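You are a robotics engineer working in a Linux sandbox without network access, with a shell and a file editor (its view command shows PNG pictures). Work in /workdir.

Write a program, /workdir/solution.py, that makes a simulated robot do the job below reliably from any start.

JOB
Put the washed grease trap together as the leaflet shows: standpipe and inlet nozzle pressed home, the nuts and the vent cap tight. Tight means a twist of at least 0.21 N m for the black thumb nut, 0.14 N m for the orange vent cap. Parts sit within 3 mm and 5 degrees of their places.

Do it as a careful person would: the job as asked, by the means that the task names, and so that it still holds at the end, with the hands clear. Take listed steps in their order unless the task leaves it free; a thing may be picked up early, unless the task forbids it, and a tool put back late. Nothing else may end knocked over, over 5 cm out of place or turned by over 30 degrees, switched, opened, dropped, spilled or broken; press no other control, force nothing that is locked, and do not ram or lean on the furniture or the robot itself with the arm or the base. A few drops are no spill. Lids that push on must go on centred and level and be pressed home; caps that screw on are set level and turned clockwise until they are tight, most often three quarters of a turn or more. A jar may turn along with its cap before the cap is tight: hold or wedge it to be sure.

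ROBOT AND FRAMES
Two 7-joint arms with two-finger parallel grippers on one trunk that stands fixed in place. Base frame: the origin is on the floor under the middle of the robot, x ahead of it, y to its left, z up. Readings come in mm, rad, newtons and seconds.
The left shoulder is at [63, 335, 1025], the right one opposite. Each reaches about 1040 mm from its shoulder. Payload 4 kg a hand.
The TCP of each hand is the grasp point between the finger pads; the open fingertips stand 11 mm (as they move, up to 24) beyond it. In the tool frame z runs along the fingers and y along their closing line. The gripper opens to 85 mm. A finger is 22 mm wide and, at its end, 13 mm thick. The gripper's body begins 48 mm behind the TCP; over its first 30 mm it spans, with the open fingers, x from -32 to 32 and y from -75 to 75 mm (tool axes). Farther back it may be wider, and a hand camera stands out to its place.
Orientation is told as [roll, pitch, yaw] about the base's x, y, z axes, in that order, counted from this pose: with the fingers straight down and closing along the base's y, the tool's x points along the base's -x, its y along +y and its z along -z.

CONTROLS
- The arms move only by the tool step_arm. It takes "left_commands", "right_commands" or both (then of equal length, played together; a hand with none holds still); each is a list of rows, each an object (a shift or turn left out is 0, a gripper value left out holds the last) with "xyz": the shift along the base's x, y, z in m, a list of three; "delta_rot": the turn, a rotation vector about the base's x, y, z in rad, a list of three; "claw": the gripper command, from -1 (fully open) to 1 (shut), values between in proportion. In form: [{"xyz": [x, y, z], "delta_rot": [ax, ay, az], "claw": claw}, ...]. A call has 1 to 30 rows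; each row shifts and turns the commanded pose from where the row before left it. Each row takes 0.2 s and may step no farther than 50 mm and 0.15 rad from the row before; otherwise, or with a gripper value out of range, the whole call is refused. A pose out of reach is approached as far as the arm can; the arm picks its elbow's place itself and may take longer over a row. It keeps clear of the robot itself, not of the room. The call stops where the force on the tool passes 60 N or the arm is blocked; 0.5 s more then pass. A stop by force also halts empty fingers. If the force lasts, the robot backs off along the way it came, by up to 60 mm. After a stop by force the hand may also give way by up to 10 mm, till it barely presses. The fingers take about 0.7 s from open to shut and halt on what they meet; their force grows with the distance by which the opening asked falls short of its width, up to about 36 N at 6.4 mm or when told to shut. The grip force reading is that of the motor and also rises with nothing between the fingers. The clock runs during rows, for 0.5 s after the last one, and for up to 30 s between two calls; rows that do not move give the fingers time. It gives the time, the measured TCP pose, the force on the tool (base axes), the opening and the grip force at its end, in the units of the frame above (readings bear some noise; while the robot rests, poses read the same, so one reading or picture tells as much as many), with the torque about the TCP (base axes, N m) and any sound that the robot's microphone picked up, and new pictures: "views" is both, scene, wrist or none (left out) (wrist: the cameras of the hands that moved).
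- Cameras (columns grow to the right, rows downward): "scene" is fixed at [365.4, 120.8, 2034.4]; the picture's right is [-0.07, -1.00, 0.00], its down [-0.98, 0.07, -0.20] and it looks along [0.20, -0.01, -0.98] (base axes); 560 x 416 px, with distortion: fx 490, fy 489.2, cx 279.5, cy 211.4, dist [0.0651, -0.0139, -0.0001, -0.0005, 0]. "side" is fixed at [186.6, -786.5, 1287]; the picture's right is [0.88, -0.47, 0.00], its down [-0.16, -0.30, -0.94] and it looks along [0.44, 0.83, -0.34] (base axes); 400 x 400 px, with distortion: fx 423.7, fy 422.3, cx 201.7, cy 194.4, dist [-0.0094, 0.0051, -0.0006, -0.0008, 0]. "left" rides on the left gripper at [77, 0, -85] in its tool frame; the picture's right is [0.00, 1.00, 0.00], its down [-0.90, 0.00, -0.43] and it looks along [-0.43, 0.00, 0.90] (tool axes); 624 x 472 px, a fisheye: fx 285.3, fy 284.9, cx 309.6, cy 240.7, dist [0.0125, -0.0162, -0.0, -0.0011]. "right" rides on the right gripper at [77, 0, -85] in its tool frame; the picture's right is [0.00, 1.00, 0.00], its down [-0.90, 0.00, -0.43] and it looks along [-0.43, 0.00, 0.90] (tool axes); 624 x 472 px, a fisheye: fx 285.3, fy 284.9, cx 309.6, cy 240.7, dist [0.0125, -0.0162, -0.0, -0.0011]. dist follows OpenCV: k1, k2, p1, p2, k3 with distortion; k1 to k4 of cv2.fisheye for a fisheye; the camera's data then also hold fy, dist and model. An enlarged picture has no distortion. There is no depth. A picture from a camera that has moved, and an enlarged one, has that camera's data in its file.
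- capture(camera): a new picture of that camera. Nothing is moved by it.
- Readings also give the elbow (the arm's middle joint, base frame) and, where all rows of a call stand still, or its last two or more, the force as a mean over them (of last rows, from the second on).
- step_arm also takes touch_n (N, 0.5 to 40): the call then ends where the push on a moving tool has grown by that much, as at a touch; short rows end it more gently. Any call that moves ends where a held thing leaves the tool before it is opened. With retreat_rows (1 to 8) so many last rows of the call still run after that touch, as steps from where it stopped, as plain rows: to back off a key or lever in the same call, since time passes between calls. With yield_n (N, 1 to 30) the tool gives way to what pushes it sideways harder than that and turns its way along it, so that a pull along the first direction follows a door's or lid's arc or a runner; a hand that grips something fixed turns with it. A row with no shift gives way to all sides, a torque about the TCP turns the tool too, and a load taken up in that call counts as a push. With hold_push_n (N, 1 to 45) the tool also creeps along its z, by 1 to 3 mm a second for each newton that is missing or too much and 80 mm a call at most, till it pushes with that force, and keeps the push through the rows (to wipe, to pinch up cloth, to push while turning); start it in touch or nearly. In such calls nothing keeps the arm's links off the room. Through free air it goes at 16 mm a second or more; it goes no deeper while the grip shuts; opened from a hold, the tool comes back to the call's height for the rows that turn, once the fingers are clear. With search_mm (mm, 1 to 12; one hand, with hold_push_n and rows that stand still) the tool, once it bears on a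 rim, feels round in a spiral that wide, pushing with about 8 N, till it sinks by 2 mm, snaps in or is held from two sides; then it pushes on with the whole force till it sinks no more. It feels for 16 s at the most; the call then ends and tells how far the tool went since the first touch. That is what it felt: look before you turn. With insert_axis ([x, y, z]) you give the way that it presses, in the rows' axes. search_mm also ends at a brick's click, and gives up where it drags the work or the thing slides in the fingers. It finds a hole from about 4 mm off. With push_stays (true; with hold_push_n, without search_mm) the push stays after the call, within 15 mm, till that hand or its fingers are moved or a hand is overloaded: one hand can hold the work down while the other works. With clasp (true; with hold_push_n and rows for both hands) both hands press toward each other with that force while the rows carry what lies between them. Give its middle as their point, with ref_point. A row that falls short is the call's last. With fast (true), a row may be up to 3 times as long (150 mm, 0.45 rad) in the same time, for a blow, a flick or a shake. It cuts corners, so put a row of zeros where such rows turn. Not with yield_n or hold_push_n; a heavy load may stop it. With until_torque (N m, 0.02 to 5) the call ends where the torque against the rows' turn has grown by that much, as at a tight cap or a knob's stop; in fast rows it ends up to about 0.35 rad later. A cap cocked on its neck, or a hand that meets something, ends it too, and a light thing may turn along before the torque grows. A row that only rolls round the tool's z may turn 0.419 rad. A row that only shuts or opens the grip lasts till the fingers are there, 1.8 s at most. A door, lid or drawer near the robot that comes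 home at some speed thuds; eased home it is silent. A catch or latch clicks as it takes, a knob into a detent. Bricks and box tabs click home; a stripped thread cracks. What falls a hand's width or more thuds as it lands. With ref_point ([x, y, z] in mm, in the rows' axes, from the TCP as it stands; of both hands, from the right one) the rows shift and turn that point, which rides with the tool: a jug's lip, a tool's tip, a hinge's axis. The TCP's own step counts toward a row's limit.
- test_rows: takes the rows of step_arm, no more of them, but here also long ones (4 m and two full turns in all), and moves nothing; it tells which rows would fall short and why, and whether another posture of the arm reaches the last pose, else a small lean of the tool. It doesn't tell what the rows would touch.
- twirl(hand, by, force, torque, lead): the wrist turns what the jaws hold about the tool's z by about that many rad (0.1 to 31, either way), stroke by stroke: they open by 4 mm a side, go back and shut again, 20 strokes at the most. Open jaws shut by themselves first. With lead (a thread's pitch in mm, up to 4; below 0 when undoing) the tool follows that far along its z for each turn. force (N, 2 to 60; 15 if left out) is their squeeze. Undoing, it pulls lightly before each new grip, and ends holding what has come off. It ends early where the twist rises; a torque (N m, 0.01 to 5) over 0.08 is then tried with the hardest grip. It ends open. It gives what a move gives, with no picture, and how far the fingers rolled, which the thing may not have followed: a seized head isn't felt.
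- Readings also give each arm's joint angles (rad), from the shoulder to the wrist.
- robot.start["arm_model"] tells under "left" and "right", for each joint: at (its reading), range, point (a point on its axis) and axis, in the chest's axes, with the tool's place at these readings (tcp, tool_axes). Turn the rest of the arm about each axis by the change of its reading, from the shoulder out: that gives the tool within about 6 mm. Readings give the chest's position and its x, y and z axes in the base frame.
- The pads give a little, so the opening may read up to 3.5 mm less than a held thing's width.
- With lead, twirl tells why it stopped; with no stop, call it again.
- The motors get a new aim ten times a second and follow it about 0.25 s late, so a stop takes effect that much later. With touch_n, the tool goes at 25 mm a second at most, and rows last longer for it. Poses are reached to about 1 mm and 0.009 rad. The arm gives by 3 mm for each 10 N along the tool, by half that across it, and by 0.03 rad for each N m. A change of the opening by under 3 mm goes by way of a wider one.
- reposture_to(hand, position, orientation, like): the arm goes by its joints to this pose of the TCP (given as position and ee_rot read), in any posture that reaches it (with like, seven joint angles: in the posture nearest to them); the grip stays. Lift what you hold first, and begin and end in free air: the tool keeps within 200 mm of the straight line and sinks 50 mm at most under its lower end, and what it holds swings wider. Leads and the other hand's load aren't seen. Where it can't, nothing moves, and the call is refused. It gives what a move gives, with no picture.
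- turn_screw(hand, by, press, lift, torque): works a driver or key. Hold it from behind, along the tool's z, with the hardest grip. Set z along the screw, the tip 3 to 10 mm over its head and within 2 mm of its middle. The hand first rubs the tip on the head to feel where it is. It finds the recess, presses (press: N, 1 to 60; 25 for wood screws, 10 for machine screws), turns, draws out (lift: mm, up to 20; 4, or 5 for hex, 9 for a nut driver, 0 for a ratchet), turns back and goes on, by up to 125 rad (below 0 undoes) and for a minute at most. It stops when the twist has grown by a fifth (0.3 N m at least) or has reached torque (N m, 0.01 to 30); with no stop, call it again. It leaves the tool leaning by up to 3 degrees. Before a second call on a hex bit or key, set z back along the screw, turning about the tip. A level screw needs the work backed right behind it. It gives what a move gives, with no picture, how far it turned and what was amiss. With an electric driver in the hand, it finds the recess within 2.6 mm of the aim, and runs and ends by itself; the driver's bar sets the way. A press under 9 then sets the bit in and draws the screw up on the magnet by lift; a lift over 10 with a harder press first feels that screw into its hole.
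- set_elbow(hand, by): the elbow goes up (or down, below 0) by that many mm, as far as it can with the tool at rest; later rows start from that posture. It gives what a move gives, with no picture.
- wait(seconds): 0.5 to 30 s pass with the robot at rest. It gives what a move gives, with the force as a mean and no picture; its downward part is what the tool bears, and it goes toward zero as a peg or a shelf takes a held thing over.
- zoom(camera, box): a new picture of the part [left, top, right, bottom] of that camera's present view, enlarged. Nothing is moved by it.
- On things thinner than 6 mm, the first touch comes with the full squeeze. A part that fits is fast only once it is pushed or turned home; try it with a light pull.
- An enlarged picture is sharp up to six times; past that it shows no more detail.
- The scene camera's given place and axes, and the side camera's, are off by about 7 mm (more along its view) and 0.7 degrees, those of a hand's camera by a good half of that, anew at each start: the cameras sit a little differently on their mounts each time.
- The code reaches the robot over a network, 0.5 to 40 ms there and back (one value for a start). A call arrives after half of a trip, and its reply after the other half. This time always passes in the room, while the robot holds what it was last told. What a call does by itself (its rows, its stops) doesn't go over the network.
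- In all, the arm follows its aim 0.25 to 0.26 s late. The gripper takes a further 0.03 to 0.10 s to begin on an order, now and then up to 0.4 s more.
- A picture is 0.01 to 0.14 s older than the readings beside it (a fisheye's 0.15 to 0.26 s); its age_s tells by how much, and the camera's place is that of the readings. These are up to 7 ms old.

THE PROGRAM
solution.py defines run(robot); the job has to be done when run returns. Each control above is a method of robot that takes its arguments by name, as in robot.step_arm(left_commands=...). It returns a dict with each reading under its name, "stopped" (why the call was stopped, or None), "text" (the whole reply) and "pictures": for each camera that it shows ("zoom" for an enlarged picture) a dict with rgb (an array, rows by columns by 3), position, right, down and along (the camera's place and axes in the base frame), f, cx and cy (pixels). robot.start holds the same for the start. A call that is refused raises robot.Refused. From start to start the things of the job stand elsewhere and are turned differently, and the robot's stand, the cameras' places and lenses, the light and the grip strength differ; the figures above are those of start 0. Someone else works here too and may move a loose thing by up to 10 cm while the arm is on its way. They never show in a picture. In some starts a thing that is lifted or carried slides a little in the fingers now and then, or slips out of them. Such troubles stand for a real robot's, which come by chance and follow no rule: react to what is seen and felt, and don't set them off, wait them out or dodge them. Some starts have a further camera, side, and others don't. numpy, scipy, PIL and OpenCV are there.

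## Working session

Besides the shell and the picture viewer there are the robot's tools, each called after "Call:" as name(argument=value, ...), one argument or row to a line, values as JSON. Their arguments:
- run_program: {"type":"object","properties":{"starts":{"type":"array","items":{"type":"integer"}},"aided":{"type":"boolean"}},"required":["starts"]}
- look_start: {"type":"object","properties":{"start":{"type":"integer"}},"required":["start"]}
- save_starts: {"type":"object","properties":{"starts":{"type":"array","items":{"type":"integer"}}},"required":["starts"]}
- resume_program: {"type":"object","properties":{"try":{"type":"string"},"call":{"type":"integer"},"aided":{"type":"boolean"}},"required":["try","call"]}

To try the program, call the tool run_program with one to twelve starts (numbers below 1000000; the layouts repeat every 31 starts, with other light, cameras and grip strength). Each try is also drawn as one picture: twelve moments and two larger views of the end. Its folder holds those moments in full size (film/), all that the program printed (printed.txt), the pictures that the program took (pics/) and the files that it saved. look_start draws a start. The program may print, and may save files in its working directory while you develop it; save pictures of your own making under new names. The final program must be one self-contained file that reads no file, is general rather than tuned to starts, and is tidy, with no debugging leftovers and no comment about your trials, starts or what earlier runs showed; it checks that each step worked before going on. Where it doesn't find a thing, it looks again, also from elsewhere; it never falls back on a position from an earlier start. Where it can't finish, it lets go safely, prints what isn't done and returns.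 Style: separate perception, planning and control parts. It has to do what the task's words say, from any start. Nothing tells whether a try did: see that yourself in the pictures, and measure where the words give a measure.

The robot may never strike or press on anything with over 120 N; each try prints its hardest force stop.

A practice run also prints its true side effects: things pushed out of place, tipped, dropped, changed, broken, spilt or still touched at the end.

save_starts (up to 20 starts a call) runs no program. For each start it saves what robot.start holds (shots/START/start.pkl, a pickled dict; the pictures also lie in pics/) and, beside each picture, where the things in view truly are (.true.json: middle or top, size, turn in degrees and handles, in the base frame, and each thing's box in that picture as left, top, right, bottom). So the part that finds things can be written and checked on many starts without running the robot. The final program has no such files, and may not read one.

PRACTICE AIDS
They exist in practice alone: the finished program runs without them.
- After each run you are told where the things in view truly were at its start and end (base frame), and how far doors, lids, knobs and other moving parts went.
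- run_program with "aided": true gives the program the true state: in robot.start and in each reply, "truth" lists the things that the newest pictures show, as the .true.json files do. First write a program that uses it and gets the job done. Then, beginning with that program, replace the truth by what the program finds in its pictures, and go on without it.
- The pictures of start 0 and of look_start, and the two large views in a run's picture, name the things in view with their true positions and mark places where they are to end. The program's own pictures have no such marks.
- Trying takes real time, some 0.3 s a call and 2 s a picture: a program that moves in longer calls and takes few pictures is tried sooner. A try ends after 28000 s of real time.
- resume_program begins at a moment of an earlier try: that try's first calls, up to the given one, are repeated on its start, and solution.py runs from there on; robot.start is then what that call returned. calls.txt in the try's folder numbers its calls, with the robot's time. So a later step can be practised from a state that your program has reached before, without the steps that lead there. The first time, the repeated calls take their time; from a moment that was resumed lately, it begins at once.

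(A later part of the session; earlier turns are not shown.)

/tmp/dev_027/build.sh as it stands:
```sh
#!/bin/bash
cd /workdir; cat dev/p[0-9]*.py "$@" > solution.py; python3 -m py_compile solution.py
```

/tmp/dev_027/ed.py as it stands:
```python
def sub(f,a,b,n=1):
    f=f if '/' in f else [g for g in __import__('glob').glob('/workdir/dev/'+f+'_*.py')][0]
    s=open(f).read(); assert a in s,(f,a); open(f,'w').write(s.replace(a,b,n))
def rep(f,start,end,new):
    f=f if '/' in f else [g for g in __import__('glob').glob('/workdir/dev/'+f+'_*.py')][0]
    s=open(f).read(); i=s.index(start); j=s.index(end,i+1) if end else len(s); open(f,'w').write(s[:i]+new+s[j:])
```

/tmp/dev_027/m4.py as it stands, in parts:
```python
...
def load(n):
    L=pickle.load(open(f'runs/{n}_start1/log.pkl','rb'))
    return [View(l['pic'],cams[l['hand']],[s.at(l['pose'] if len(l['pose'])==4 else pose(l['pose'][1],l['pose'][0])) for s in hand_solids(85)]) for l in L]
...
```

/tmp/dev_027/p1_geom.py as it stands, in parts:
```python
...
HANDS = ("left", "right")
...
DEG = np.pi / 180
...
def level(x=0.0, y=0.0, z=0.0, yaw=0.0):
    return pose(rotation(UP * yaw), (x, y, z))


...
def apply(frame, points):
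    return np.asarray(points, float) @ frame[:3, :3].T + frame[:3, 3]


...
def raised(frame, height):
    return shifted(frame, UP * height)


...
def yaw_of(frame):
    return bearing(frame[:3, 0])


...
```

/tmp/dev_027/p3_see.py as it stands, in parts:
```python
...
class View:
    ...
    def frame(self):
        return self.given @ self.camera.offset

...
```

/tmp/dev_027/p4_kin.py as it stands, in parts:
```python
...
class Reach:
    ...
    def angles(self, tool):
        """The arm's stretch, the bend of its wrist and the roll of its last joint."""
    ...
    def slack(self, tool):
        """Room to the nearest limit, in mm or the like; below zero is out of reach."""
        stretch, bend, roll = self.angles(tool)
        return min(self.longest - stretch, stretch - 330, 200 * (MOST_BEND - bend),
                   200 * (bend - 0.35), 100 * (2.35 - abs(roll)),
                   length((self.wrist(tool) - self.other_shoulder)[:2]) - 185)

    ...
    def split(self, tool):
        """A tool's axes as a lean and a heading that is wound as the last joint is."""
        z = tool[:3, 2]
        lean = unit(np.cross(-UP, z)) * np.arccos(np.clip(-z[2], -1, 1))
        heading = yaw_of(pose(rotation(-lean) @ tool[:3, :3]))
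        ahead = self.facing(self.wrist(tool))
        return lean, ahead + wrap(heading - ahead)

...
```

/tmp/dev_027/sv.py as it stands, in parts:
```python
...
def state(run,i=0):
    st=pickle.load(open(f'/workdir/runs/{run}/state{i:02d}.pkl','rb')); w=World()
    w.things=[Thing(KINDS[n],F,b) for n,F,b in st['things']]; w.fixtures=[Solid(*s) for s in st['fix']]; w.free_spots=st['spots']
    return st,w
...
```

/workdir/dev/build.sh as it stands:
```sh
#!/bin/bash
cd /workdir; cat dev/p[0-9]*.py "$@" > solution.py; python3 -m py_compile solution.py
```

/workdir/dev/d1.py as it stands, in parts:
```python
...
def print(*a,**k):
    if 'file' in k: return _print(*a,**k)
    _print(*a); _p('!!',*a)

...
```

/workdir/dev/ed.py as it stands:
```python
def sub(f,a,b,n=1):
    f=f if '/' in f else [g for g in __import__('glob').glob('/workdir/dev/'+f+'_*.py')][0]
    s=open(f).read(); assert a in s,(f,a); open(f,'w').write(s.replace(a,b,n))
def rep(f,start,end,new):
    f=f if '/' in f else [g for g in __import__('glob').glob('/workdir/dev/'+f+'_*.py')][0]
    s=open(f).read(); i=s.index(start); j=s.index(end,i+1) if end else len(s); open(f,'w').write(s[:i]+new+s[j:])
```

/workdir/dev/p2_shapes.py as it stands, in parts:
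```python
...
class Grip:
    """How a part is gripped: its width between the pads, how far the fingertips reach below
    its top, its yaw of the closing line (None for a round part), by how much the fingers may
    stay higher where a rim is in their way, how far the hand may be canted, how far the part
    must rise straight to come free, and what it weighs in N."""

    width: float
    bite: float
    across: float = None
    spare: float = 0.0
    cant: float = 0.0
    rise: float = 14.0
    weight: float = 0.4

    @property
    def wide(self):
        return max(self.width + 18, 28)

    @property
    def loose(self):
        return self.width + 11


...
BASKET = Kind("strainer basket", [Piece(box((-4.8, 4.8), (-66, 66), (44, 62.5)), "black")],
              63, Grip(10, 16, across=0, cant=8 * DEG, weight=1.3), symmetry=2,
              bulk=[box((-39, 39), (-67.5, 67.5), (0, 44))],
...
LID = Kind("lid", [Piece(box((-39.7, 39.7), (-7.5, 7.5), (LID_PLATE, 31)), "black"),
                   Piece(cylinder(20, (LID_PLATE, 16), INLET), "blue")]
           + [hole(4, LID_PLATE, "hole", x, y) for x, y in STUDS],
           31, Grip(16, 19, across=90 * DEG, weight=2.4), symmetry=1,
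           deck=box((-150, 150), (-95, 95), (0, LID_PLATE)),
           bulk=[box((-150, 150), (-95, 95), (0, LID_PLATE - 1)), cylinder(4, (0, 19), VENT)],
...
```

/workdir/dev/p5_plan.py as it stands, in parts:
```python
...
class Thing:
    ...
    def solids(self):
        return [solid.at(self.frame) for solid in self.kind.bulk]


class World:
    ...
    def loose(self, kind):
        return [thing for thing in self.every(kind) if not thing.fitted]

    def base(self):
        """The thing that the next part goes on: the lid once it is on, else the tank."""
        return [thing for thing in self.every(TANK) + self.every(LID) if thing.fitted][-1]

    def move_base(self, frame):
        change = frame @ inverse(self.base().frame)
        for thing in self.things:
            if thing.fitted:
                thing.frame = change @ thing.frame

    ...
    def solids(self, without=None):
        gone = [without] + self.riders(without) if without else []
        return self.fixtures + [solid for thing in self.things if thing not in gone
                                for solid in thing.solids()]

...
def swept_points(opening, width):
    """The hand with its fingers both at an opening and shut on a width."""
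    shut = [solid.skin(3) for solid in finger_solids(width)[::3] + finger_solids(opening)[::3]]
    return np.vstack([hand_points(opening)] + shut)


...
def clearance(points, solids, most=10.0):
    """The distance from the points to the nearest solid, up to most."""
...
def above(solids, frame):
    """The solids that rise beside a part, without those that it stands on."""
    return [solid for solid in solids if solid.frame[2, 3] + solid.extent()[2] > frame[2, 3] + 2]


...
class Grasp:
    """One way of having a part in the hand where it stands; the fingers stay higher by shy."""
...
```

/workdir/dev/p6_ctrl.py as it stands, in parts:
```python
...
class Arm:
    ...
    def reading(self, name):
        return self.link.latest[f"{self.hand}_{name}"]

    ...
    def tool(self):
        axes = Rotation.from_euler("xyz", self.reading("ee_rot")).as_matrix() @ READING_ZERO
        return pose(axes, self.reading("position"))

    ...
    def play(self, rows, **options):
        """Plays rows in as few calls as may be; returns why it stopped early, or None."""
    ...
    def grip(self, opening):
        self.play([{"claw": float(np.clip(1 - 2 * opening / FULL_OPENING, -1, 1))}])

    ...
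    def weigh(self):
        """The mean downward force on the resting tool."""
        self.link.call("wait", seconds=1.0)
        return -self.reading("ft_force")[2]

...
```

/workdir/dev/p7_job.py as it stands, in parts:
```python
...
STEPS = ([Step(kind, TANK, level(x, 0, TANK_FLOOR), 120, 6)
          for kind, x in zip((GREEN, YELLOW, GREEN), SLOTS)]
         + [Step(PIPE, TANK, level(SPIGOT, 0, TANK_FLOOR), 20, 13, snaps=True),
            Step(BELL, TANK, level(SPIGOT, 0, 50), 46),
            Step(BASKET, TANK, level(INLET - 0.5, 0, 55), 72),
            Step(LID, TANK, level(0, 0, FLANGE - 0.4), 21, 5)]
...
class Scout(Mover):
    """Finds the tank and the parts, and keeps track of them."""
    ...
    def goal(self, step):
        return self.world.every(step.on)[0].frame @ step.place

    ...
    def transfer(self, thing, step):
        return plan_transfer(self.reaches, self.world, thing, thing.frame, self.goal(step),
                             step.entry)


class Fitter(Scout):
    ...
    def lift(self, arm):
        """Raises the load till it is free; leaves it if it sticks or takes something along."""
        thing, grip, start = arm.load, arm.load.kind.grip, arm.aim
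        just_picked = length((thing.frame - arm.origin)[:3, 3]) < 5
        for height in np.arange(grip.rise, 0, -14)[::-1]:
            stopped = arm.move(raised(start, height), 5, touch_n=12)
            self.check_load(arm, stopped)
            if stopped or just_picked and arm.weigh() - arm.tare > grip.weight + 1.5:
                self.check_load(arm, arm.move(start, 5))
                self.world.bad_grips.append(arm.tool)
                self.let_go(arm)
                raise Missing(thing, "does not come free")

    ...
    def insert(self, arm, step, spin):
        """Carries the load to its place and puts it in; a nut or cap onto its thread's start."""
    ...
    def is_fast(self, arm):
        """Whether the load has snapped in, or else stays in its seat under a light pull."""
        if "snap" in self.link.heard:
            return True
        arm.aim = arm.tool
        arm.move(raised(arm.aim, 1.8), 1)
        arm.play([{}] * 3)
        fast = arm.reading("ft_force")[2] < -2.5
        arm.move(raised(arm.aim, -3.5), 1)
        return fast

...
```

```bash
cd /workdir && cat dev/sv.py; cat dev/mc3.py; grep PLAN runs/032_start25/log.txt | cut -c1-200; cat dev/p4_kin.py
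```

```text
import sys; sys.path.insert(0,'/workdir/dev')
from tools import *
def state(run,i=0):
    st=pickle.load(open(f'/workdir/runs/{run}/state{i:02d}.pkl','rb')); w=World()
    w.things=[Thing(KINDS[n],F,b) for n,F,b in st['things']]; w.fixtures=[Solid(*s) for s in st['fix']]; w.free_spots=st['spots']
    return st,w
def surveys(run):
    fs=sorted(glob.glob(f'/workdir/runs/{run}/survey*.pkl'),key=lambda s:int(s.split('survey')[1][:-4]))
    return fs
def views(f): return [mkview(d) for d in pickle.load(open(f,'rb'))]
def truth(s):
    T={}
    for f in glob.glob(f'/workdir/shots/{s%31}/pics/*.true.json'):
        for t in json.load(open(f))['things']: T[(t['name'],tuple(np.round(np.array(t['centre'])/10)))]=t
    return list(T.values())
import sys; sys.path.insert(0,'/workdir/dev')
from sv import *
import S,types,collections,os
rng=np.random.default_rng(int(sys.argv[1])); k=int(sys.argv[2]); N=int(sys.argv[3]); step=STEPS[k]; kind=step.kind
BOX={3:((60,560),(40,290)),4:((150,620),(-130,200)),12:((150,620),(-130,200)),5:((170,420),(20,260)),11:((-620,-150),(-160,150))}[k]
if os.environ.get('BOX'): BOX=eval(os.environ['BOX'])
C=collections.Counter()
for run in sys.argv[4:]:
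    st,w=state(run,k); f=Scout(types.SimpleNamespace(start=st['start'])); f.world=w; f.reaches={h:f.arms[h].reach for h in st['reaches']}
    w.along=yaw_of(w.every(TANK)[0].frame); t=w.loose(kind)[0]; tank=w.every(TANK)[0].frame
    sx=np.sign(apply(inverse(tank),w.loose(NOZZLE)[0].frame[:3,3])[0]); sy=np.sign(tank[:3,1]@tank[:3,3]); out=[]; n=0
    while n<N:
        x,y=rng.uniform(*BOX[0]),rng.uniform(*BOX[1]); p=apply(tank,[x*sx,y*sy,0])
        F=level(p[0],p[1],841,w.along+(rng.uniform(0,6.3) if kind.symmetry else 0))
        P=apply(F,part_points(kind))
        if clearance(P,w.solids(without=t))<8 or (abs(x)<215 and y>185): continue
        if min(length((p-r.shoulder)[:2]) for r in f.reaches.values())>860: continue
        n+=1; t.frame=F; t0=time.process_time(); tr=f.transfer(t,step)
        if tr: o='D'+'s'*bool(tr.grasp.shy)
        else:
            r=plan_relay(f.reaches,w,t,f.goal(step),step.entry); o=('R'+'s'*bool(r[1].grasp.shy)) if r else 'NONE'
        C[o]+=1
        if o[0]!='D': out.append(f"{o}@{x:.0f},{y:.0f} r{min(length((p-r.shoulder)[:2]) for r in f.reaches.values()):.0f} c{clearance(P,w.solids(without=t),60):.0f}")
    print(run,out,flush=True)
print(C)
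214/885 c119 PLAN green baffle (632.5,-144.1,840.8) y90.2 t2.5 -> (678.2,99.4,847.0) y-89.9 t0.0 left head 0 lean 25 cant -0 shy 0.0 end 0 m24
214/885 c119 PLAN green baffle (632.5,-144.1,840.8) y90.2 t2.5 -> (678.2,99.4,847.0) y-89.9 t0.0 left head 0 lean 25 cant -0 shy 0.0 end 0 m24
324/1048 c176 PLAN yellow baffle (632.1,-235.2,843.4) y90.2 t2.7 -> (678.2,61.3,847.0) y-89.9 t0.0 right head 0 lean 25 cant -0 shy 0.0 end 0 m35
401/1181 c231 PLAN green baffle (632.3,-189.6,841.4) y90.1 t2.2 -> (678.5,23.4,847.0) y-89.9 t0.0 right head 0 lean 25 cant -0 shy 0.0 end 0 m34
484/1339 c306 PLAN standpipe (800.7,-326.3,844.7) y90.1 t0.0 -> (678.7,-22.5,847.0) y-89.9 t0.0 right head 0 lean 15 cant -0 shy 0.0 end 90 m34
534/1437 c346 PLAN siphon bell (727.3,-461.5,840.7) y90.1 t0.0 -> (678.8,-22.5,890.0) y-89.9 t0.0 right head -15 lean 15 cant -0 shy 0.0 end 90 m35
592/1549 c393 PLAN strainer basket (783.0,-199.3,843.8) y-0.0 t0.0 -> (678.5,149.2,895.0) y-89.9 t0.0 right head 90 lean 35 cant -4 shy 0.0 end 0 m17
640/1644 c434 PLAN lid (760.7,415.5,843.4) y-90.0 t0.0 -> (678.7,65.5,964.8) y-89.9 t0.0 None
640/1645 c434 PLAN lid (726.5,-462.0,839.4) y90.1 t0.0 -> (678.7,65.5,964.8) y-89.9 t0.0 right head -90 lean 35 cant -0 shy 0.0 end 90 m30
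640/1645 c434 PLAN lid (760.7,415.5,843.4) y-90.0 t0.0 -> (726.5,-462.0,839.4) y90.1 t0.0 None
730/1805 c490 PLAN lid (761.4,415.8,842.7) y-90.0 t0.0 -> (678.7,65.5,964.8) y-89.9 t0.0 None
730/1806 c490 PLAN lid (726.5,-462.0,839.4) y90.1 t0.0 -> (678.7,65.5,964.8) y-89.9 t0.0 right head -90 lean 35 cant -0 shy 0.0 end 90 m30
730/1806 c490 PLAN lid (761.4,415.8,842.7) y-90.0 t0.0 -> (726.5,-462.0,839.4) y90.1 t0.0 None
834/1965 c543 PLAN lid (760.7,415.6,843.5) y-90.0 t0.0 -> (678.7,65.5,964.8) y-89.9 t0.0 None
834/1966 c543 PLAN lid (726.5,-462.0,839.4) y90.1 t0.0 -> (678.7,65.5,964.8) y-89.9 t0.0 right head -90 lean 35 cant -0 shy 0.0 end 90 m30
834/1966 c543 PLAN lid (760.7,415.6,843.5) y-90.0 t0.0 -> (726.5,-462.0,839.4) y90.1 t0.0 None
940/2147 c599 PLAN lid (761.2,415.6,842.8) y-89.9 t0.0 -> (678.7,65.5,964.8) y-89.9 t0.0 None
940/2148 c599 PLAN lid (726.5,-462.0,839.4) y90.1 t0.0 -> (678.7,65.5,964.8) y-89.9 t0.0 right head -90 lean 35 cant -0 shy 0.0 end 90 m30
940/2148 c599 PLAN lid (761.2,415.6,842.8) y-89.9 t0.0 -> (726.5,-462.0,839.4) y90.1 t0.0 None
1054/2332 c654 PLAN lid (760.7,415.5,843.8) y-90.0 t0.0 -> (678.7,65.5,964.8) y-89.9 t0.0 None
1054/2333 c654 PLAN lid (726.5,-462.0,839.4) y90.1 t0.0 -> (678.7,65.5,964.8) y-89.9 t0.0 right head -90 lean 35 cant -0 shy 0.0 end 90 m30
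1054/2333 c654 PLAN lid (760.7,415.5,843.8) y-90.0 t0.0 -> (726.5,-462.0,839.4) y90.1 t0.0 None
# ---------------------------------------------------------------------------
# Planning: what an arm reaches, how it grips a part and by which way it goes
# ---------------------------------------------------------------------------

CAMERA_PLACE = np.array([77.0, 0.0, -85.0])
CAMERA_LOOK = unit([-0.43, 0.0, 0.9028])
MOST_BEND = 1.98


class Reach:
    """One arm as two links and a wrist, with its elbow up."""

    def __init__(self, start, hand):
        model = start["arm_model"][hand]
        points = np.array(model["point"]) + start["chest position"]
        tcp = np.array(model["tcp"]) + start["chest position"]
        self.shoulder = points[1]
        self.upper = length(points[3] - points[1])
        self.fore = length(points[5] - points[3])
        self.longest = self.upper + self.fore - 9
        self.hand_length = length(tcp - points[5])
        self.side = 1 if hand == "left" else -1
        self.other_shoulder = self.shoulder * [1, -1, 1]

    def wrist(self, tool):
        return tool[:3, 3] - self.hand_length * tool[:3, 2]

    def elbow(self, tool):
        span = self.wrist(tool) - self.shoulder
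        far = min(length(span), self.upper + self.fore - 0.01)
        along = (far ** 2 + self.upper ** 2 - self.fore ** 2) / (2 * far)
        way = unit(span)
        lift = np.sqrt(max(self.upper ** 2 - along ** 2, 0.0))
        return self.shoulder + along * way + lift * unit(UP - way[2] * way)

    def angles(self, tool):
        """The arm's stretch, the bend of its wrist and the roll of its last joint."""
        wrist = self.wrist(tool)
        forearm = unit(wrist - self.elbow(tool))
        z, y = tool[:3, 2], tool[:3, 1]
        hinge = unit(np.cross(z, forearm))
        bend = np.arccos(np.clip(forearm @ z, -1, 1))
        if np.cross(wrist - self.shoulder, UP) @ hinge < 0:
            bend = -bend
        roll = np.arctan2(np.cross(hinge, y) @ z, hinge @ y)
        return length(wrist - self.shoulder), float(bend), float(roll)

    def slack(self, tool):
        """Room to the nearest limit, in mm or the like; below zero is out of reach."""
        stretch, bend, roll = self.angles(tool)
        return min(self.longest - stretch, stretch - 330, 200 * (MOST_BEND - bend),
                   200 * (bend - 0.35), 100 * (2.35 - abs(roll)),
                   length((self.wrist(tool) - self.other_shoulder)[:2]) - 185)

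    def facing(self, point):
        return bearing(np.asarray(point)[:2] - self.shoulder[:2])

    def joints(self, tool):
        """Joint angles near those that reach the pose with the elbow up."""
        stretch, bend, roll = self.angles(tool)
        upper = self.elbow(tool) - self.shoulder
        cosine = (stretch ** 2 - self.upper ** 2 - self.fore ** 2) / (2 * self.upper * self.fore)
        swing = self.facing(self.wrist(tool))
        pitch = np.arctan2(upper[:2] @ [np.cos(swing), np.sin(swing)], upper[2])
        return [-self.side * swing, float(pitch), 0.0, float(np.arccos(np.clip(cosine, -1, 1))),
                0.0, bend, self.side * roll]

    def drawn_in(self, tool):
        """The pose, moved level toward the shoulder as far as it takes to reach it."""
        for _ in range(150):
            stretch, bend, _ = self.angles(tool)
            if stretch <= self.longest and bend <= MOST_BEND:
                break
            tool = shifted(tool, 2 * unit((self.shoulder - self.wrist(tool)) * [1, 1, 0]))
        return tool

    def upright_arm(self, tool):
        """The pose, shifted to where the upper arm stands nearly upright."""
        wrist = self.wrist(tool)
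        place = apply(level(*self.shoulder, self.facing(wrist)), [355, 0, 445])
        return shifted(tool, place - wrist)

    def split(self, tool):
        """A tool's axes as a lean and a heading that is wound as the last joint is."""
        z = tool[:3, 2]
        lean = unit(np.cross(-UP, z)) * np.arccos(np.clip(-z[2], -1, 1))
        heading = yaw_of(pose(rotation(-lean) @ tool[:3, :3]))
        ahead = self.facing(self.wrist(tool))
        return lean, ahead + wrap(heading - ahead)

    def line(self, a, b, step=40.0, turn=0.12):
        """Poses from a to b on a straight line, turning the way the last joint allows."""
        (lean_a, heading_a), (lean_b, heading_b) = self.split(a), self.split(b)
        shift = b[:3, 3] - a[:3, 3]
        swing = abs(heading_b - heading_a) + length(lean_b - lean_a)
        count = int(max(1, np.ceil(length(shift) / step), np.ceil(swing / turn)))
        return [pose(rotation(lean_a + s * (lean_b - lean_a))
                     @ tool_axes(heading_a + s * (heading_b - heading_a)), a[:3, 3] + s * shift)
                for s in np.arange(1, count + 1) / count]


def view_pose(target, distance, heading, lean, roll=0.0):
    """The tool pose whose camera looks at a point from a distance."""
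    axes = tool_axes(heading, lean) @ rotation(UP * roll)
    return pose(axes, target - axes @ (CAMERA_PLACE + distance * CAMERA_LOOK))
```

```bash
cd /workdir && grep -h "PLAN lid" runs/0[12]*/log.txt | grep -o "\(left\|right\) head.*" | awk '{print $1,$3,$5,$7,$11}' | sort | uniq -c; grep -l "PLAN lid.*cant -\?[48]" runs/*/log.txt; grep -m3 -n "wait" runs/032_start25/calls.txt | cut -c1-600; python3 - <<'EOF'
import pickle
st=pickle.load(open('/workdir/runs/032_start25/state06.pkl','rb'))
print([k for k in st['start']])
print(st['reaches'])
EOF
grep -rh "mean" runs/*/printed.txt | head -5 | cut -c1-400
```

```text
      4 left -90 10 0 
      2 left -90 10 0 -89
      4 left -90 10 0 -92
      2 left -90 10 0 -93
      1 left -90 10 0 -94
      1 left -90 10 4 
      2 left -90 10 4 -90
      2 left -90 15 0 
      2 left -90 15 0 -87
      2 left -90 15 0 -89
      1 left -90 20 0 
      2 left -90 20 0 -89
      1 left -90 20 0 -97
      1 left -90 25 0 
      1 left -90 25 0 -88
      1 left -90 30 0 
      1 left -90 30 0 -86
      2 left 135 5 0 138
      1 left 90 15 0 
      2 left 90 15 0 -97
      1 right 45 10 0 
      1 right 45 10 0 47
runs/023_start9/log.txt
runs/028_start109/log.txt
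runs/028_start16/log.txt
4:4 11.0 s wait
7:7 19.7 s wait
13:13 34.4 s wait
['stopped', 'text', 'time_s', 'left_position', 'left_ee_rot', 'left_ft_force', 'left_torque', 'left_gripper_width', 'left_grasp_force', 'left_joint angles', 'left_elbow', 'right_position', 'right_ee_rot', 'right_ft_force', 'right_torque', 'right_gripper_width', 'right_grasp_force', 'right_joint angles', 'right_elbow', 'chest position', 'chest axes', 'truth', 'pictures', 'arm_model']
['left', 'right']
  mean -0.069    [577.0, -30.0, 912.0] -91.0 0 [840.0, 984.0]    [576.0, -116.0, 982.0] 37.0 0 [972.0, 991.0]
  mean -0.061    [577.0, -30.0, 912.0] -91.0 0 [840.0, 984.0]    [576.0, -116.0, 982.0] 37.0 0 [972.0, 991.0]
  mean 0.007    [577.0, -30.0, 912.0] -91.0 0 [840.0, 984.0]    [576.0, -116.0, 982.0] 35.0 0 [972.0, 991.0]
  mean -0.005    [577.0, -30.0, 912.0] -91.0 0 [840.0, 984.0]    [576.0, -116.0, 982.0] 32.0 0 [972.0, 991.0]
  mean -0.017    [577.0, -30.0, 912.0] -91.0 0 [840.0, 984.0]    [576.0, -116.0, 982.0] 32.0 0 [972.0, 991.0]
```

```bash
cd /workdir && dev/build.sh && cat dev/tools.py | head -30 && cat > /tmp/l1.py <<'EOF'
import sys; sys.path.insert(0,'/workdir/dev')
from sv import *
import types
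st,w=state('032_start25',6); f=Scout(types.SimpleNamespace(start=st['start'])); f.world=w; f.reaches={h:f.arms[h].reach for h in HANDS}
step=STEPS[6]; t=w.loose(LID)[0]; goal=f.goal(step); solids=w.solids(without=t)
for hand,reach in f.reaches.items():
  for side,hd in enumerate(LID.grip.across+np.array([90,-90])*DEG):
    for lean in np.arange(-20,61,5)*DEG:
        g=Grasp(hd,lean,0,0,side); a=g.tool(LID,t.frame); b=g.tool(LID,goal)
        print(hand,side,round(lean/DEG),'pick slack %.0f %.0f'%(reach.slack(a),reach.slack(raised(a,14))),np.round(reach.angles(a),2),'room %.1f'%clearance(apply(a,swept_points(LID.grip.wide,16)),above(solids,t.frame)),'| end %.0f %.0f'%(reach.slack(b),reach.slack(raised(b,29))),np.round(reach.angles(b),2),'room %.1f'%clearance(apply(b,swept_points(LID.grip.loose,16)),above(solids,goal)))
print(reach.longest)
EOF
python3 /tmp/l1.py
```

```text
import sys,pickle,json,glob,time; sys.path[:0]=['/workdir','/workdir/dev']
import types,numpy as np,cv2,mont
S=types.ModuleType('S'); sys.modules['S']=S
exec(compile(''.join(open(f).read() for f in sorted(glob.glob('/workdir/dev/p[0-9]*.py'))),'S','exec'),S.__dict__)
from S import *
def tilt_of(frame): return float(np.arccos(np.clip(frame[2, 2], -1, 1)))
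np.set_printoptions(suppress=True,linewidth=170,precision=2)
def draw(view,items,crop=True,size=460,screens=False):
    im=view.data['rgb']; pts=[]
    for k,f in items:
        l=outline(view,k,f); pts.append(view.project(apply(f,l.points)))
    P=np.vstack(pts) if pts else np.zeros((0,2))
    if crop and len(P):
        c=(P.min(0)+P.max(0))/2; r=np.ptp(P,axis=0).max()/2*1.25+8
    else: c=np.array(im.shape[1::-1])/2; r=max(im.shape[:2])/2
    s=size/2/r; M=np.array([[s,0,size/2-s*c[0]],[0,s,size/2-s*c[1]]])
    o=cv2.warpAffine(im,M,(size,size),flags=cv2.INTER_CUBIC)
    for p in P: cv2.circle(o,tuple(np.round(M@[*p,1]).astype(int).tolist()),1,(255,0,255),-1)
    if screens:
        for b in view.screens.solids:
            q=view.project(b.corners()); 
            if np.abs(q).max()<3000: cv2.polylines(o,[cv2.convexHull((np.c_[q,np.ones(len(q))]@M.T).astype(np.int32))],True,(0,255,255))
    return o
def desc(f):
    F=f.frame if hasattr(f,'support') else f
    return f"{F[:3,3]} yaw {yaw_of(F)/DEG:.2f} tilt {tilt_of(F)/DEG:.2f}"+(f" sup {f.support:.2f} n {f.count}" if hasattr(f,'support') else '')
KINDS={k.name:k for k in (TANK,GREEN,YELLOW,PIPE,BELL,BASKET,LID,NUT,CAP,NOZZLE,TRAY,LEAFLET)}
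def mkview(d):
    c=Camera(d['pic']); c.gains=d['gains']; c.gauge(d['err'])
    return View(d['pic'],c,[Solid(*s) for s in d['screens']])
left 0 -20 pick slack -13 -16 [738.82   1.85  -1.38] room 10.0 | end 36 24 [690.44   1.48  -1.81] room 10.0
left 0 -15 pick slack -8 -11 [733.9    1.77  -1.38] room 10.0 | end 26 14 [700.23   1.54  -1.87] room 10.0
left 0 -10 pick slack -3 -6 [729.35   1.68  -1.39] room 10.0 | end 16 4 [710.2    1.62  -1.92] room 10.0
left 0 -5 pick slack 1 -2 [725.23   1.62  -1.42] room 10.0 | end 6 -6 [720.27   1.71  -1.96] room 10.0
left 0 0 pick slack 5 1 [721.58   1.58  -1.46] room 10.0 | end -4 -16 [730.37   1.84  -1.98] room 10.0
left 0 5 pick slack 7 4 [718.89   1.55  -1.5 ] room 10.0 | end -15 -27 [741.18   2.    -1.99] room 10.0
left 0 10 pick slack 9 6 [716.73   1.53  -1.54] room 10.0 | end -26 -37 [751.84   2.03  -1.99] room 10.0
left 0 15 pick slack 11 8 [715.12   1.52  -1.59] room 10.0 | end -36 -47 [762.27   2.06  -1.99] room 10.0
left 0 20 pick slack 12 9 [714.07   1.52  -1.63] room 10.0 | end -46 -57 [772.41   2.09  -1.98] room 10.0
left 0 25 pick slack 13 10 [713.59   1.53  -1.68] room 10.0 | end -56 -66 [782.18   2.11  -1.97] room 10.0
left 0 30 pick slack 12 10 [713.69   1.54  -1.72] room 10.0 | end -65 -75 [791.52   2.14  -1.96] room 10.0
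left 0 35 pick slack 12 9 [714.35   1.56  -1.76] room 10.0 | end -74 -83 [800.39   2.17  -1.95] room 10.0
left 0 40 pick slack 11 9 [715.59   1.58  -1.8 ] room 10.0 | end -83 -91 [808.72   2.19  -1.93] room 10.0
left 0 45 pick slack 9 7 [717.38   1.61  -1.83] room 10.0 | end -90 -98 [816.49   2.21  -1.91] room 10.0
left 0 50 pick slack 6 5 [719.73   1.64  -1.85] room 10.0 | end -98 -104 [823.65   2.24  -1.89] room 10.0
left 0 55 pick slack 4 3 [722.62   1.68  -1.86] room -6.9 | end -104 -110 [830.18   2.25  -1.86] room 10.0
left 0 60 pick slack 0 -0 [726.02   1.72  -1.86] room -11.1 | end -110 -115 [836.05   2.27  -1.84] room 10.0
left 1 -20 pick slack 12 9 [714.07   1.52   1.51] room 10.0 | end -46 -57 [772.41   2.09   1.16] room 10.0
left 1 -15 pick slack 11 8 [715.12   1.52   1.55] room 10.0 | end -36 -47 [762.27   2.06   1.16] room 10.0
left 1 -10 pick slack 9 6 [716.73   1.53   1.6 ] room 10.0 | end -26 -37 [751.84   2.03   1.15] room 10.0
left 1 -5 pick slack 7 4 [718.89   1.55   1.64] room 10.0 | end -15 -27 [741.18   2.     1.15] room 10.0
left 1 0 pick slack 5 1 [721.58   1.58   1.69] room 10.0 | end -4 -16 [730.37   1.84   1.16] room 10.0
left 1 5 pick slack 1 -2 [725.23   1.62   1.72] room 10.0 | end 6 -6 [720.27   1.71   1.18] room 10.0
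left 1 10 pick slack -3 -6 [729.35   1.68   1.75] room 10.0 | end 16 4 [710.2    1.62   1.22] room 10.0
left 1 15 pick slack -8 -11 [733.9    1.77   1.76] room 10.0 | end 26 14 [700.23   1.54   1.27] room 10.0
left 1 20 pick slack -13 -16 [738.82   1.85   1.76] room 10.0 | end 36 24 [690.44   1.48   1.33] room 10.0
left 1 25 pick slack -18 -21 [744.08   1.86   1.77] room 10.0 | end 45 34 [680.91   1.43   1.4 ] room 10.0
left 1 30 pick slack -23 -26 [749.62   1.88   1.78] room 10.0 | end 54 43 [671.73   1.39   1.48] room 10.0
left 1 35 pick slack -29 -31 [755.39   1.89   1.79] room 10.0 | end 63 52 [662.98   1.36   1.56] room 10.0
left 1 40 pick slack -35 -37 [761.35   1.91   1.8 ] room 10.0 | end 71 61 [654.74   1.34   1.64] room 10.0
left 1 45 pick slack -41 -43 [767.46   1.93   1.81] room 10.0 | end 63 69 [647.12   1.33   1.72] room 10.0
left 1 50 pick slack -48 -49 [773.67   1.95   1.82] room 10.0 | end 55 60 [640.19   1.34   1.8 ] room 10.0
left 1 55 pick slack -54 -54 [779.94   1.97   1.82] room 10.0 | end 47 53 [634.05   1.35   1.88] room 10.0
left 1 60 pick slack -60 -60 [786.24   1.98   1.82] room 10.0 | end 39 45 [628.78   1.37   1.96] room 10.0
right 0 -20 pick slack -395 -397 [1121.38    1.97   -0.75] room 10.0 | end -122 -131 [847.83   2.1   -1.01] room 10.0
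right 0 -15 pick slack -376 -378 [1101.86    1.91   -0.74] room 10.0 | end -108 -118 [834.43   2.06  -1.  ] room 10.0
right 0 -10 pick slack -356 -358 [1081.87    1.85   -0.74] room 10.0 | end -94 -105 [820.57   2.02  -1.  ] room 10.0
right 0 -5 pick slack -335 -338 [1061.54    1.79   -0.74] room 10.0 | end -80 -91 [806.32   1.98  -1.  ] room 10.0
right 0 0 pick slack -315 -317 [1041.02    1.73   -0.75] room 10.0 | end -66 -76 [791.8    1.94  -1.  ] room 10.0
right 0 5 pick slack -295 -297 [1020.77    1.67   -0.76] room 10.0 | end -52 -63 [777.8    1.9   -1.01] room 10.0
right 0 10 pick slack -274 -277 [1000.64    1.61   -0.78] room 10.0 | end -38 -49 [763.75   1.86  -1.01] room 10.0
right 0 15 pick slack -255 -257 [980.8    1.55  -0.8 ] room 10.0 | end -24 -35 [749.73   1.82  -1.03] room 10.0
right 0 20 pick slack -235 -237 [961.42   1.48  -0.82] room 10.0 | end -10 -21 [735.87   1.78  -1.04] room 10.0
right 0 25 pick slack -216 -219 [942.67   1.42  -0.85] room 10.0 | end 4 -7 [722.27   1.54  -1.15] room 10.0
right 0 30 pick slack -199 -201 [924.73   1.37  -0.89] room 10.0 | end 17 7 [709.06   1.43  -1.23] room 10.0
right 0 35 pick slack -182 -183 [907.81   1.31  -0.93] room 10.0 | end 30 20 [696.35   1.35  -1.32] room 10.0
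right 0 40 pick slack -166 -167 [892.08   1.25  -0.98] room 10.0 | end 42 32 [684.29   1.29  -1.42] room 10.0
right 0 45 pick slack -152 -153 [877.74   1.2   -1.03] room 10.0 | end 53 44 [673.     1.25  -1.52] room 10.0
right 0 50 pick slack -139 -140 [864.99   1.15  -1.1 ] room 10.0 | end 64 55 [662.62   1.23  -1.62] room 10.0
right 0 55 pick slack -128 -128 [853.98   1.11  -1.17] room -6.9 | end 62 66 [653.29   1.22  -1.73] room 10.0
right 0 60 pick slack -119 -119 [844.9    1.07  -1.24] room -11.1 | end 52 58 [645.13   1.23  -1.83] room 10.0
right 1 -20 pick slack -235 -237 [961.42   1.48   2.32] room 10.0 | end -10 -21 [735.87   1.78   2.1 ] room 10.0
right 1 -15 pick slack -255 -257 [980.8    1.55   2.34] room 10.0 | end -24 -35 [749.73   1.82   2.11] room 10.0
right 1 -10 pick slack -274 -277 [1000.64    1.61    2.36] room 10.0 | end -38 -49 [763.75   1.86   2.13] room 10.0
right 1 -5 pick slack -295 -297 [1020.77    1.67    2.38] room 10.0 | end -52 -63 [777.8    1.9    2.14] room 10.0
right 1 0 pick slack -315 -317 [1041.02    1.73    2.39] room 10.0 | end -66 -76 [791.8    1.94   2.14] room 10.0
right 1 5 pick slack -335 -338 [1061.54    1.79    2.4 ] room 10.0 | end -80 -91 [806.32   1.98   2.14] room 10.0
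right 1 10 pick slack -356 -358 [1081.87    1.85    2.4 ] room 10.0 | end -94 -105 [820.57   2.02   2.14] room 10.0
right 1 15 pick slack -376 -378 [1101.86    1.91    2.4 ] room 10.0 | end -108 -118 [834.43   2.06   2.14] room 10.0
right 1 20 pick slack -395 -397 [1121.38    1.97    2.4 ] room 10.0 | end -122 -131 [847.83   2.1    2.13] room 10.0
right 1 25 pick slack -414 -416 [1140.31    2.02    2.39] room 10.0 | end -134 -144 [860.68   2.13   2.12] room 10.0
right 1 30 pick slack -432 -434 [1158.54    2.08    2.38] room 10.0 | end -147 -155 [872.91   2.17   2.1 ] room 10.0
right 1 35 pick slack -450 -451 [1175.95    2.13    2.36] room 10.0 | end -158 -166 [884.45   2.2    2.08] room 10.0
right 1 40 pick slack -466 -467 [1192.47    2.18    2.34] room 10.0 | end -169 -176 [895.25   2.24   2.06] room 10.0
right 1 45 pick slack -482 -483 [1208.      2.23    2.31] room 10.0 | end -179 -186 [905.26   2.27   2.03] room 10.0
right 1 50 pick slack -496 -497 [1222.47    2.28    2.28] room 10.0 | end -188 -194 [914.43   2.3    2.  ] room 10.0
right 1 55 pick slack -510 -510 [1235.83    2.33    2.24] room 10.0 | end -197 -202 [922.73   2.32   1.97] room 10.0
right 1 60 pick slack -522 -522 [1248.      2.37    2.2 ] room 10.0 | end -204 -208 [930.13   2.35   1.93] room 10.0
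726.2308908556442
```

```bash
cd /workdir && cat > solution.py <<'EOF'
import numpy as np
def run(robot):
    r=robot.wait(seconds=1.0)
    print(list(r)); print(r['text'][:1500].split('truth')[0])
    for s in (0.5,1.0,3.0):
        rs=[robot.wait(seconds=s) for _ in range(12)]
        for k in rs[0]:
            if 'force' in k and 'grasp' not in k: print(s,k,np.std([r[k] for r in rs],axis=0))
    rs=[robot.step_arm(left_commands=[{}]*6) for _ in range(12)]
    print(list(rs[0])); print(rs[0]['text'][:1500].split('truth')[0])
    for k in rs[0]:
        if 'force' in k and 'grasp' not in k: print('rows',k,np.std([r[k] for r in rs],axis=0))
EOF
```

```text
(no output)
```

Call:
run_program(
  starts=[0],
  aided=true,
)

```text
start 0: the program ran to its end; ended at 95 s after 49 calls; force stops 0; side effects: none; picture: runs/033_start0/film.png
truly, at the start (base frame, mm): steel grease trap tank middle [670.0, 80.0, 912.0], turned 83.0 degrees; green baffle middle [632.0, -143.0, 901.0], turned -90.0 degrees; yellow baffle middle [632.0, -233.0, 901.0], turned -90.0 degrees; green baffle middle [632.0, -188.0, 901.0], turned -90.0 degrees; red siphon bell middle [619.0, -279.0, 870.0], turned 112.0 degrees; steel strainer basket middle [760.0, -188.0, 875.0], turned 7.0 degrees; grey trap lid middle [760.0, 415.0, 859.0], turned -90.0 degrees; white standpipe middle [752.0, -325.0, 888.0], turned -90.0 degrees; black thumb nut middle [602.0, 408.0, 852.0], turned 175.0 degrees; black thumb nut middle [577.0, 283.0, 852.0], turned 79.0 degrees; black thumb nut middle [607.0, 619.0, 848.0], turned -52.0 degrees; black thumb nut middle [660.0, 623.0, 848.0], turned -170.0 degrees; blue inlet nozzle middle [624.0, -397.0, 867.0], turned 77.0 degrees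; orange vent cap middle [523.0, 512.0, 849.0], turned 178.0 degrees; grey draining tray middle [692.0, -245.0, 857.0], turned -90.0 degrees
truly, at the end (base frame, mm): steel grease trap tank middle [670.0, 80.0, 912.0], turned 83.0 degrees; green baffle middle [632.0, -143.0, 901.0], turned -90.0 degrees; yellow baffle middle [632.0, -233.0, 901.0], turned -90.0 degrees; green baffle middle [632.0, -188.0, 901.0], turned -90.0 degrees; red siphon bell middle [619.0, -279.0, 870.0], turned 112.0 degrees; steel strainer basket middle [760.0, -188.0, 875.0], turned 7.0 degrees; grey trap lid middle [760.0, 415.0, 859.0], turned -90.0 degrees; white standpipe middle [752.0, -325.0, 888.0], turned -90.0 degrees; black thumb nut middle [602.0, 408.0, 852.0], turned 175.0 degrees; black thumb nut middle [577.0, 283.0, 852.0], turned 79.0 degrees; black thumb nut middle [607.0, 619.0, 848.0], turned -52.0 degrees; black thumb nut middle [660.0, 623.0, 848.0], turned -170.0 degrees; blue inlet nozzle middle [624.0, -397.0, 867.0], turned 77.0 degrees; orange vent cap middle [523.0, 512.0, 849.0], turned 178.0 degrees; grey draining tray middle [692.0, -245.0, 857.0], turned -90.0 degrees
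 -0.1, -0.4]
right_mean force: [-0.11, 0.14, 0.23]
right_torque: [0.0, 0.0, -0.02]
right_gripper_width: 85.0
right_grasp_force: 0.0
right_joint angles: [-0.3, 0.305, -0.949, 1.431, 0.248, 1.531, 2.505]
right_elbow: [170.6, -372.3, 1429.1]
chest position: [-0.1, 0.0, 1025.0]
chest axes: [[1.0, 0.0, 0.0], [0.0, 1.0, 0.0], [0.0, 0.0, 1.0]]
0.5 left_ft_force [0.66437105 0.49067697 0.58214164]
0.5 left_mean force [0.12093387 0.20262685 0.118392  ]
0.5 right_ft_force [0.45977047 0.56488691 0.34510465]
0.5 right_mean force [0.11873172 0.16758083 0.16578726]
1.0 left_ft_force [0.43866907 0.62199277 0.34278273]
1.0 left_mean force [0.1132843  0.10617072 0.17219175]
1.0 right_ft_force [0.34510465 0.5139039  0.35930102]
1.0 right_mean force [0.09543395 0.11838027 0.08548473]
3.0 left_ft_force [0.58878406 0.42687495 0.54537194]
3.0 left_mean force [0.08901857 0.04733891 0.06608076]
3.0 right_ft_force [0.4231988  0.83612034 0.51720402]
3.0 right_mean force [0.07170057 0.09764946 0.08985714]
['stopped', 'text', 'time_s', 'left_position', 'left_ee_rot', 'left_ft_force', 'left_mean force', 'left_torque', 'left_gripper_width', 'left_grasp_force', 'left_joint angles', 'left_elbow', 'right_position', 'right_ee_rot', 'right_ft_force', 'right_mean force', 'right_torque', 'right_gripper_width', 'right_grasp_force', 'right_joint angles', 'right_elbow', "left joints allow a turn about the tool's z of", 'chest position', 'chest axes', 'truth', 'pictures']
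time_s: 75.9
left_position: [345.5, 148.7, 1188.4]
left_ee_rot: [0.0, 0.0, 0.0]
left_ft_force: [0.2, -0.4, -0.2]
left_mean force: [0.03, 0.13, 0.07]
left_torque: [0.04, 0.05, 0.0]
left_gripper_width: 85.2
left_grasp_force: 0.1
left_joint angles: [0.56, 0.068, -0.002, 1.332, 0.0, 1.742, 2.58]
left_elbow: [88.0, 319.5, 1445.4]
right_position: [422.4, -181.6, 1107.3]
right_ee_rot: [0.0, 0.0, 0.0]
right_ft_force: [-0.4, -0.1, 0.1]
right_mean force: [-0.05, -0.06, -0.16]
right_torque: [0.01, 0.01, 0.0]
right_gripper_width: 85.0
right_grasp_force: 0.2
right_joint angles: [-0.3, 0.305, -0.949, 1.431, 0.248, 1.531, 2.505]
right_elbow: [170.6, -372.3, 1429.1]
left joints allow a turn about the tool's z of: [0.349, -5.585]
chest position: [-0.1, 0.0, 1025.0]
chest axes: [[1.0, 0.0, 0.0], [0.0, 1.0, 0.0], [0.0, 0.0, 1.0]]
rows left_ft_force [0.39886993 0.59418478 0.39015666]
rows left_mean force [0.09646531 0.11351395 0.13187747]
rows right_ft_force [0.45886333 0.49046463 0.38369548]
rows right_mean force [0.09436925 0.10169399 0.06917671]
```

```bash
cd /workdir && grep -h "weigh lid\|weigh strainer" runs/032*/log.txt | cut -c1-100; cat > /tmp/e3.py <<'EOF'
import sys
sys.path.insert(0,'/workdir/dev')
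from ed import *
sub('p2','''    must rise straight to come free, and what it weighs in N."""''','''    must rise straight to come free, and the pull in N beyond which it has not come alone."""''')
sub('p2','    weight: float = 0.4\n','    pull: float = 2.0\n')
sub('p2','cant=8 * DEG, weight=1.3)','cant=8 * DEG, pull=3.0)')
sub('p2','Grip(16, 19, across=90 * DEG, weight=2.4), symmetry=1','Grip(16, 19, across=90 * DEG, cant=8 * DEG, pull=6.0), symmetry=1')
sub('p6','return -self.reading("ft_force")[2]','return -self.reading("mean force")[2]')
sub('p7','arm.weigh() - arm.tare > grip.weight + 1.5:','arm.weigh() - arm.tare > grip.pull:')
sub('p7','''        arm.play([{}] * 3)
        fast = arm.reading("ft_force")[2] < -2.5
''','''        fast = arm.weigh() - arm.tare > 2.5
''')
EOF
python3 /tmp/e3.py && dev/build.sh && awk 'length>100' solution.py
cat > /tmp/l2.py <<'EOF'
import sys; sys.path.insert(0,'/workdir/dev')
from sv import *
import types,collections
rng=np.random.default_rng(0)
for run in ['032_start25','032_start16','032_start12','032_start2','032_start9']:
    st,w=state(run,6); f=Scout(types.SimpleNamespace(start=st['start'])); f.world=w; f.reaches={h:f.arms[h].reach for h in st['reaches']}
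    step=STEPS[6]; t=w.loose(LID)[0]; r=f.transfer(t,step)
    print(run,r and (r.hand,round(r.grasp.lean/DEG),round(r.grasp.cant/DEG)))
    F0=t.frame.copy(); B0=w.base().frame.copy(); out=[]
    for i in range(12):
        d=rng.uniform(-1,1,3)*[40,50,8*DEG]
        w.move_base(level(B0[0,3]+d[0],B0[1,3]+d[1],B0[2,3],yaw_of(B0)+d[2]))
        r=f.transfer(t,step); out.append(f"{np.round(w.base().frame[:2,3])}:"+(f"{r.grasp.lean/DEG:.0f}/{r.grasp.cant/DEG:.0f}" if r else 'NONE'))
    print('  ',out)
EOF
python3 /tmp/l2.py
```

```text
572/1502 c370   weigh strainer basket 1.50 net 0.80 z 933 F [0.5, -0.3, -1.5] T [0.01, 0.0, -0.02]
628/1607 c416   weigh lid 2.70 net 2.60 z 895 F [-0.7, -0.1, -2.7] T [0.02, 0.01, -0.01]
600/1488 c392   weigh strainer basket 1.10 net 0.90 z 930 F [0.3, 0.4, -1.1] T [0.04, -0.03, 0.01]
661/1599 c442   weigh lid 2.90 net 2.10 z 893 F [-0.1, 0.2, -2.9] T [0.03, -0.01, -0.03]
699/1732 c454   weigh strainer basket 1.00 net 1.00 z 930 F [-0.8, 0.1, -1.0] T [-0.02, 0.03, -0.01]
760/1824 c499   weigh lid 4.10 net 4.50 z 896 F [-1.0, 0.3, -4.1] T [0.02, 0.02, 0.01]
829/1925 c530   weigh lid 3.70 net 2.70 z 895 F [-0.1, 0.2, -3.7] T [0.01, -0.03, 0.0]
609/1575 c407   weigh strainer basket 1.10 net 1.30 z 932 F [-0.8, -0.7, -1.1] T [-0.03, -0.04, -0.0
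580/1518 c381   weigh strainer basket 1.80 net 3.00 z 928 F [0.1, 0.6, -1.8] T [-0.04, 0.01, -0.01]
640/1611 c412   weigh strainer basket 1.10 net 1.70 z 930 F [0.8, -0.4, -1.1] T [0.01, -0.02, 0.02]
569/1453 c367   weigh strainer basket -0.10 net 0.10 z 931 F [-0.6, -0.5, 0.1] T [-0.03, 0.03, -0.01
623/1555 c408   weigh lid 2.40 net 2.10 z 894 F [-0.1, 0.4, -2.4] T [0.04, 0.04, 0.02]
032_start25 ('left', 10, 4)
   ['[690.  42.]:25/8', '[640.  97.]:10/4', '[687.  88.]:10/4', '[713.  97.]:NONE', '[707.  19.]:25/8', '[653. 102.]:10/4', '[663.  58.]:10/4', '[649.  83.]:10/4', '[688.  54.]:15/4', '[717.  84.]:25/8', '[694.  54.]:25/8', '[696.  68.]:20/4']
032_start16 ('left', 10, 4)
   ['[642. 109.]:5/-8', '[632.  77.]:10/4', '[651.  54.]:10/4', '[675.  43.]:10/4', '[610. 103.]:0/4', '[623. 108.]:10/0', '[630.  35.]:10/4', '[667.  43.]:10/4', '[636.  40.]:10/4', '[650.  50.]:10/4', '[619. 114.]:15/-4', '[612.  83.]:5/4']
032_start12 ('left', 10, 0)
   ['[633. 123.]:10/0', '[632.  89.]:10/0', '[673.  73.]:10/0', '[637.  80.]:10/0', '[631. 100.]:10/0', '[672.  39.]:15/0', '[672. 124.]:10/0', '[667. 125.]:10/0', '[609. 124.]:10/0', '[663.  75.]:10/0', '[662. 119.]:10/0', '[641.  71.]:10/0']
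032_start2 ('left', 30, 0)
   ['[630. -48.]:20/0', '[629. -50.]:25/0', '[688. -70.]:35/0', '[632. -37.]:20/4', '[655. -79.]:25/0', '[672. -96.]:35/0', '[698. -99.]:45/0', '[650. -63.]:25/0', '[692. -66.]:40/0', '[660. -40.]:25/4', '[704. -85.]:40/0', '[675. -37.]:30/4']
032_start9 ('left', 10, 4)
   ['[636.  58.]:10/4', '[669.   8.]:20/4', '[604.   3.]:10/4', '[655.  -6.]:20/4', '[679. -21.]:25/4', '[608.   5.]:10/4', '[642.  64.]:NONE', '[628.  -6.]:10/4', '[674.  18.]:20/4', '[683.  -2.]:25/4', '[674.  48.]:15/4', '[680.  59.]:NONE']
```

```bash
cd /workdir && dev/build.sh && md5sum solution.py && cp solution.py /tmp/final_a.py && python3 -m pyflakes solution.py 2>&1 | head
```

```text
8d31853db98c1c2fd7b451dde777d605  solution.py
python3.13: No module named pyflakes
```

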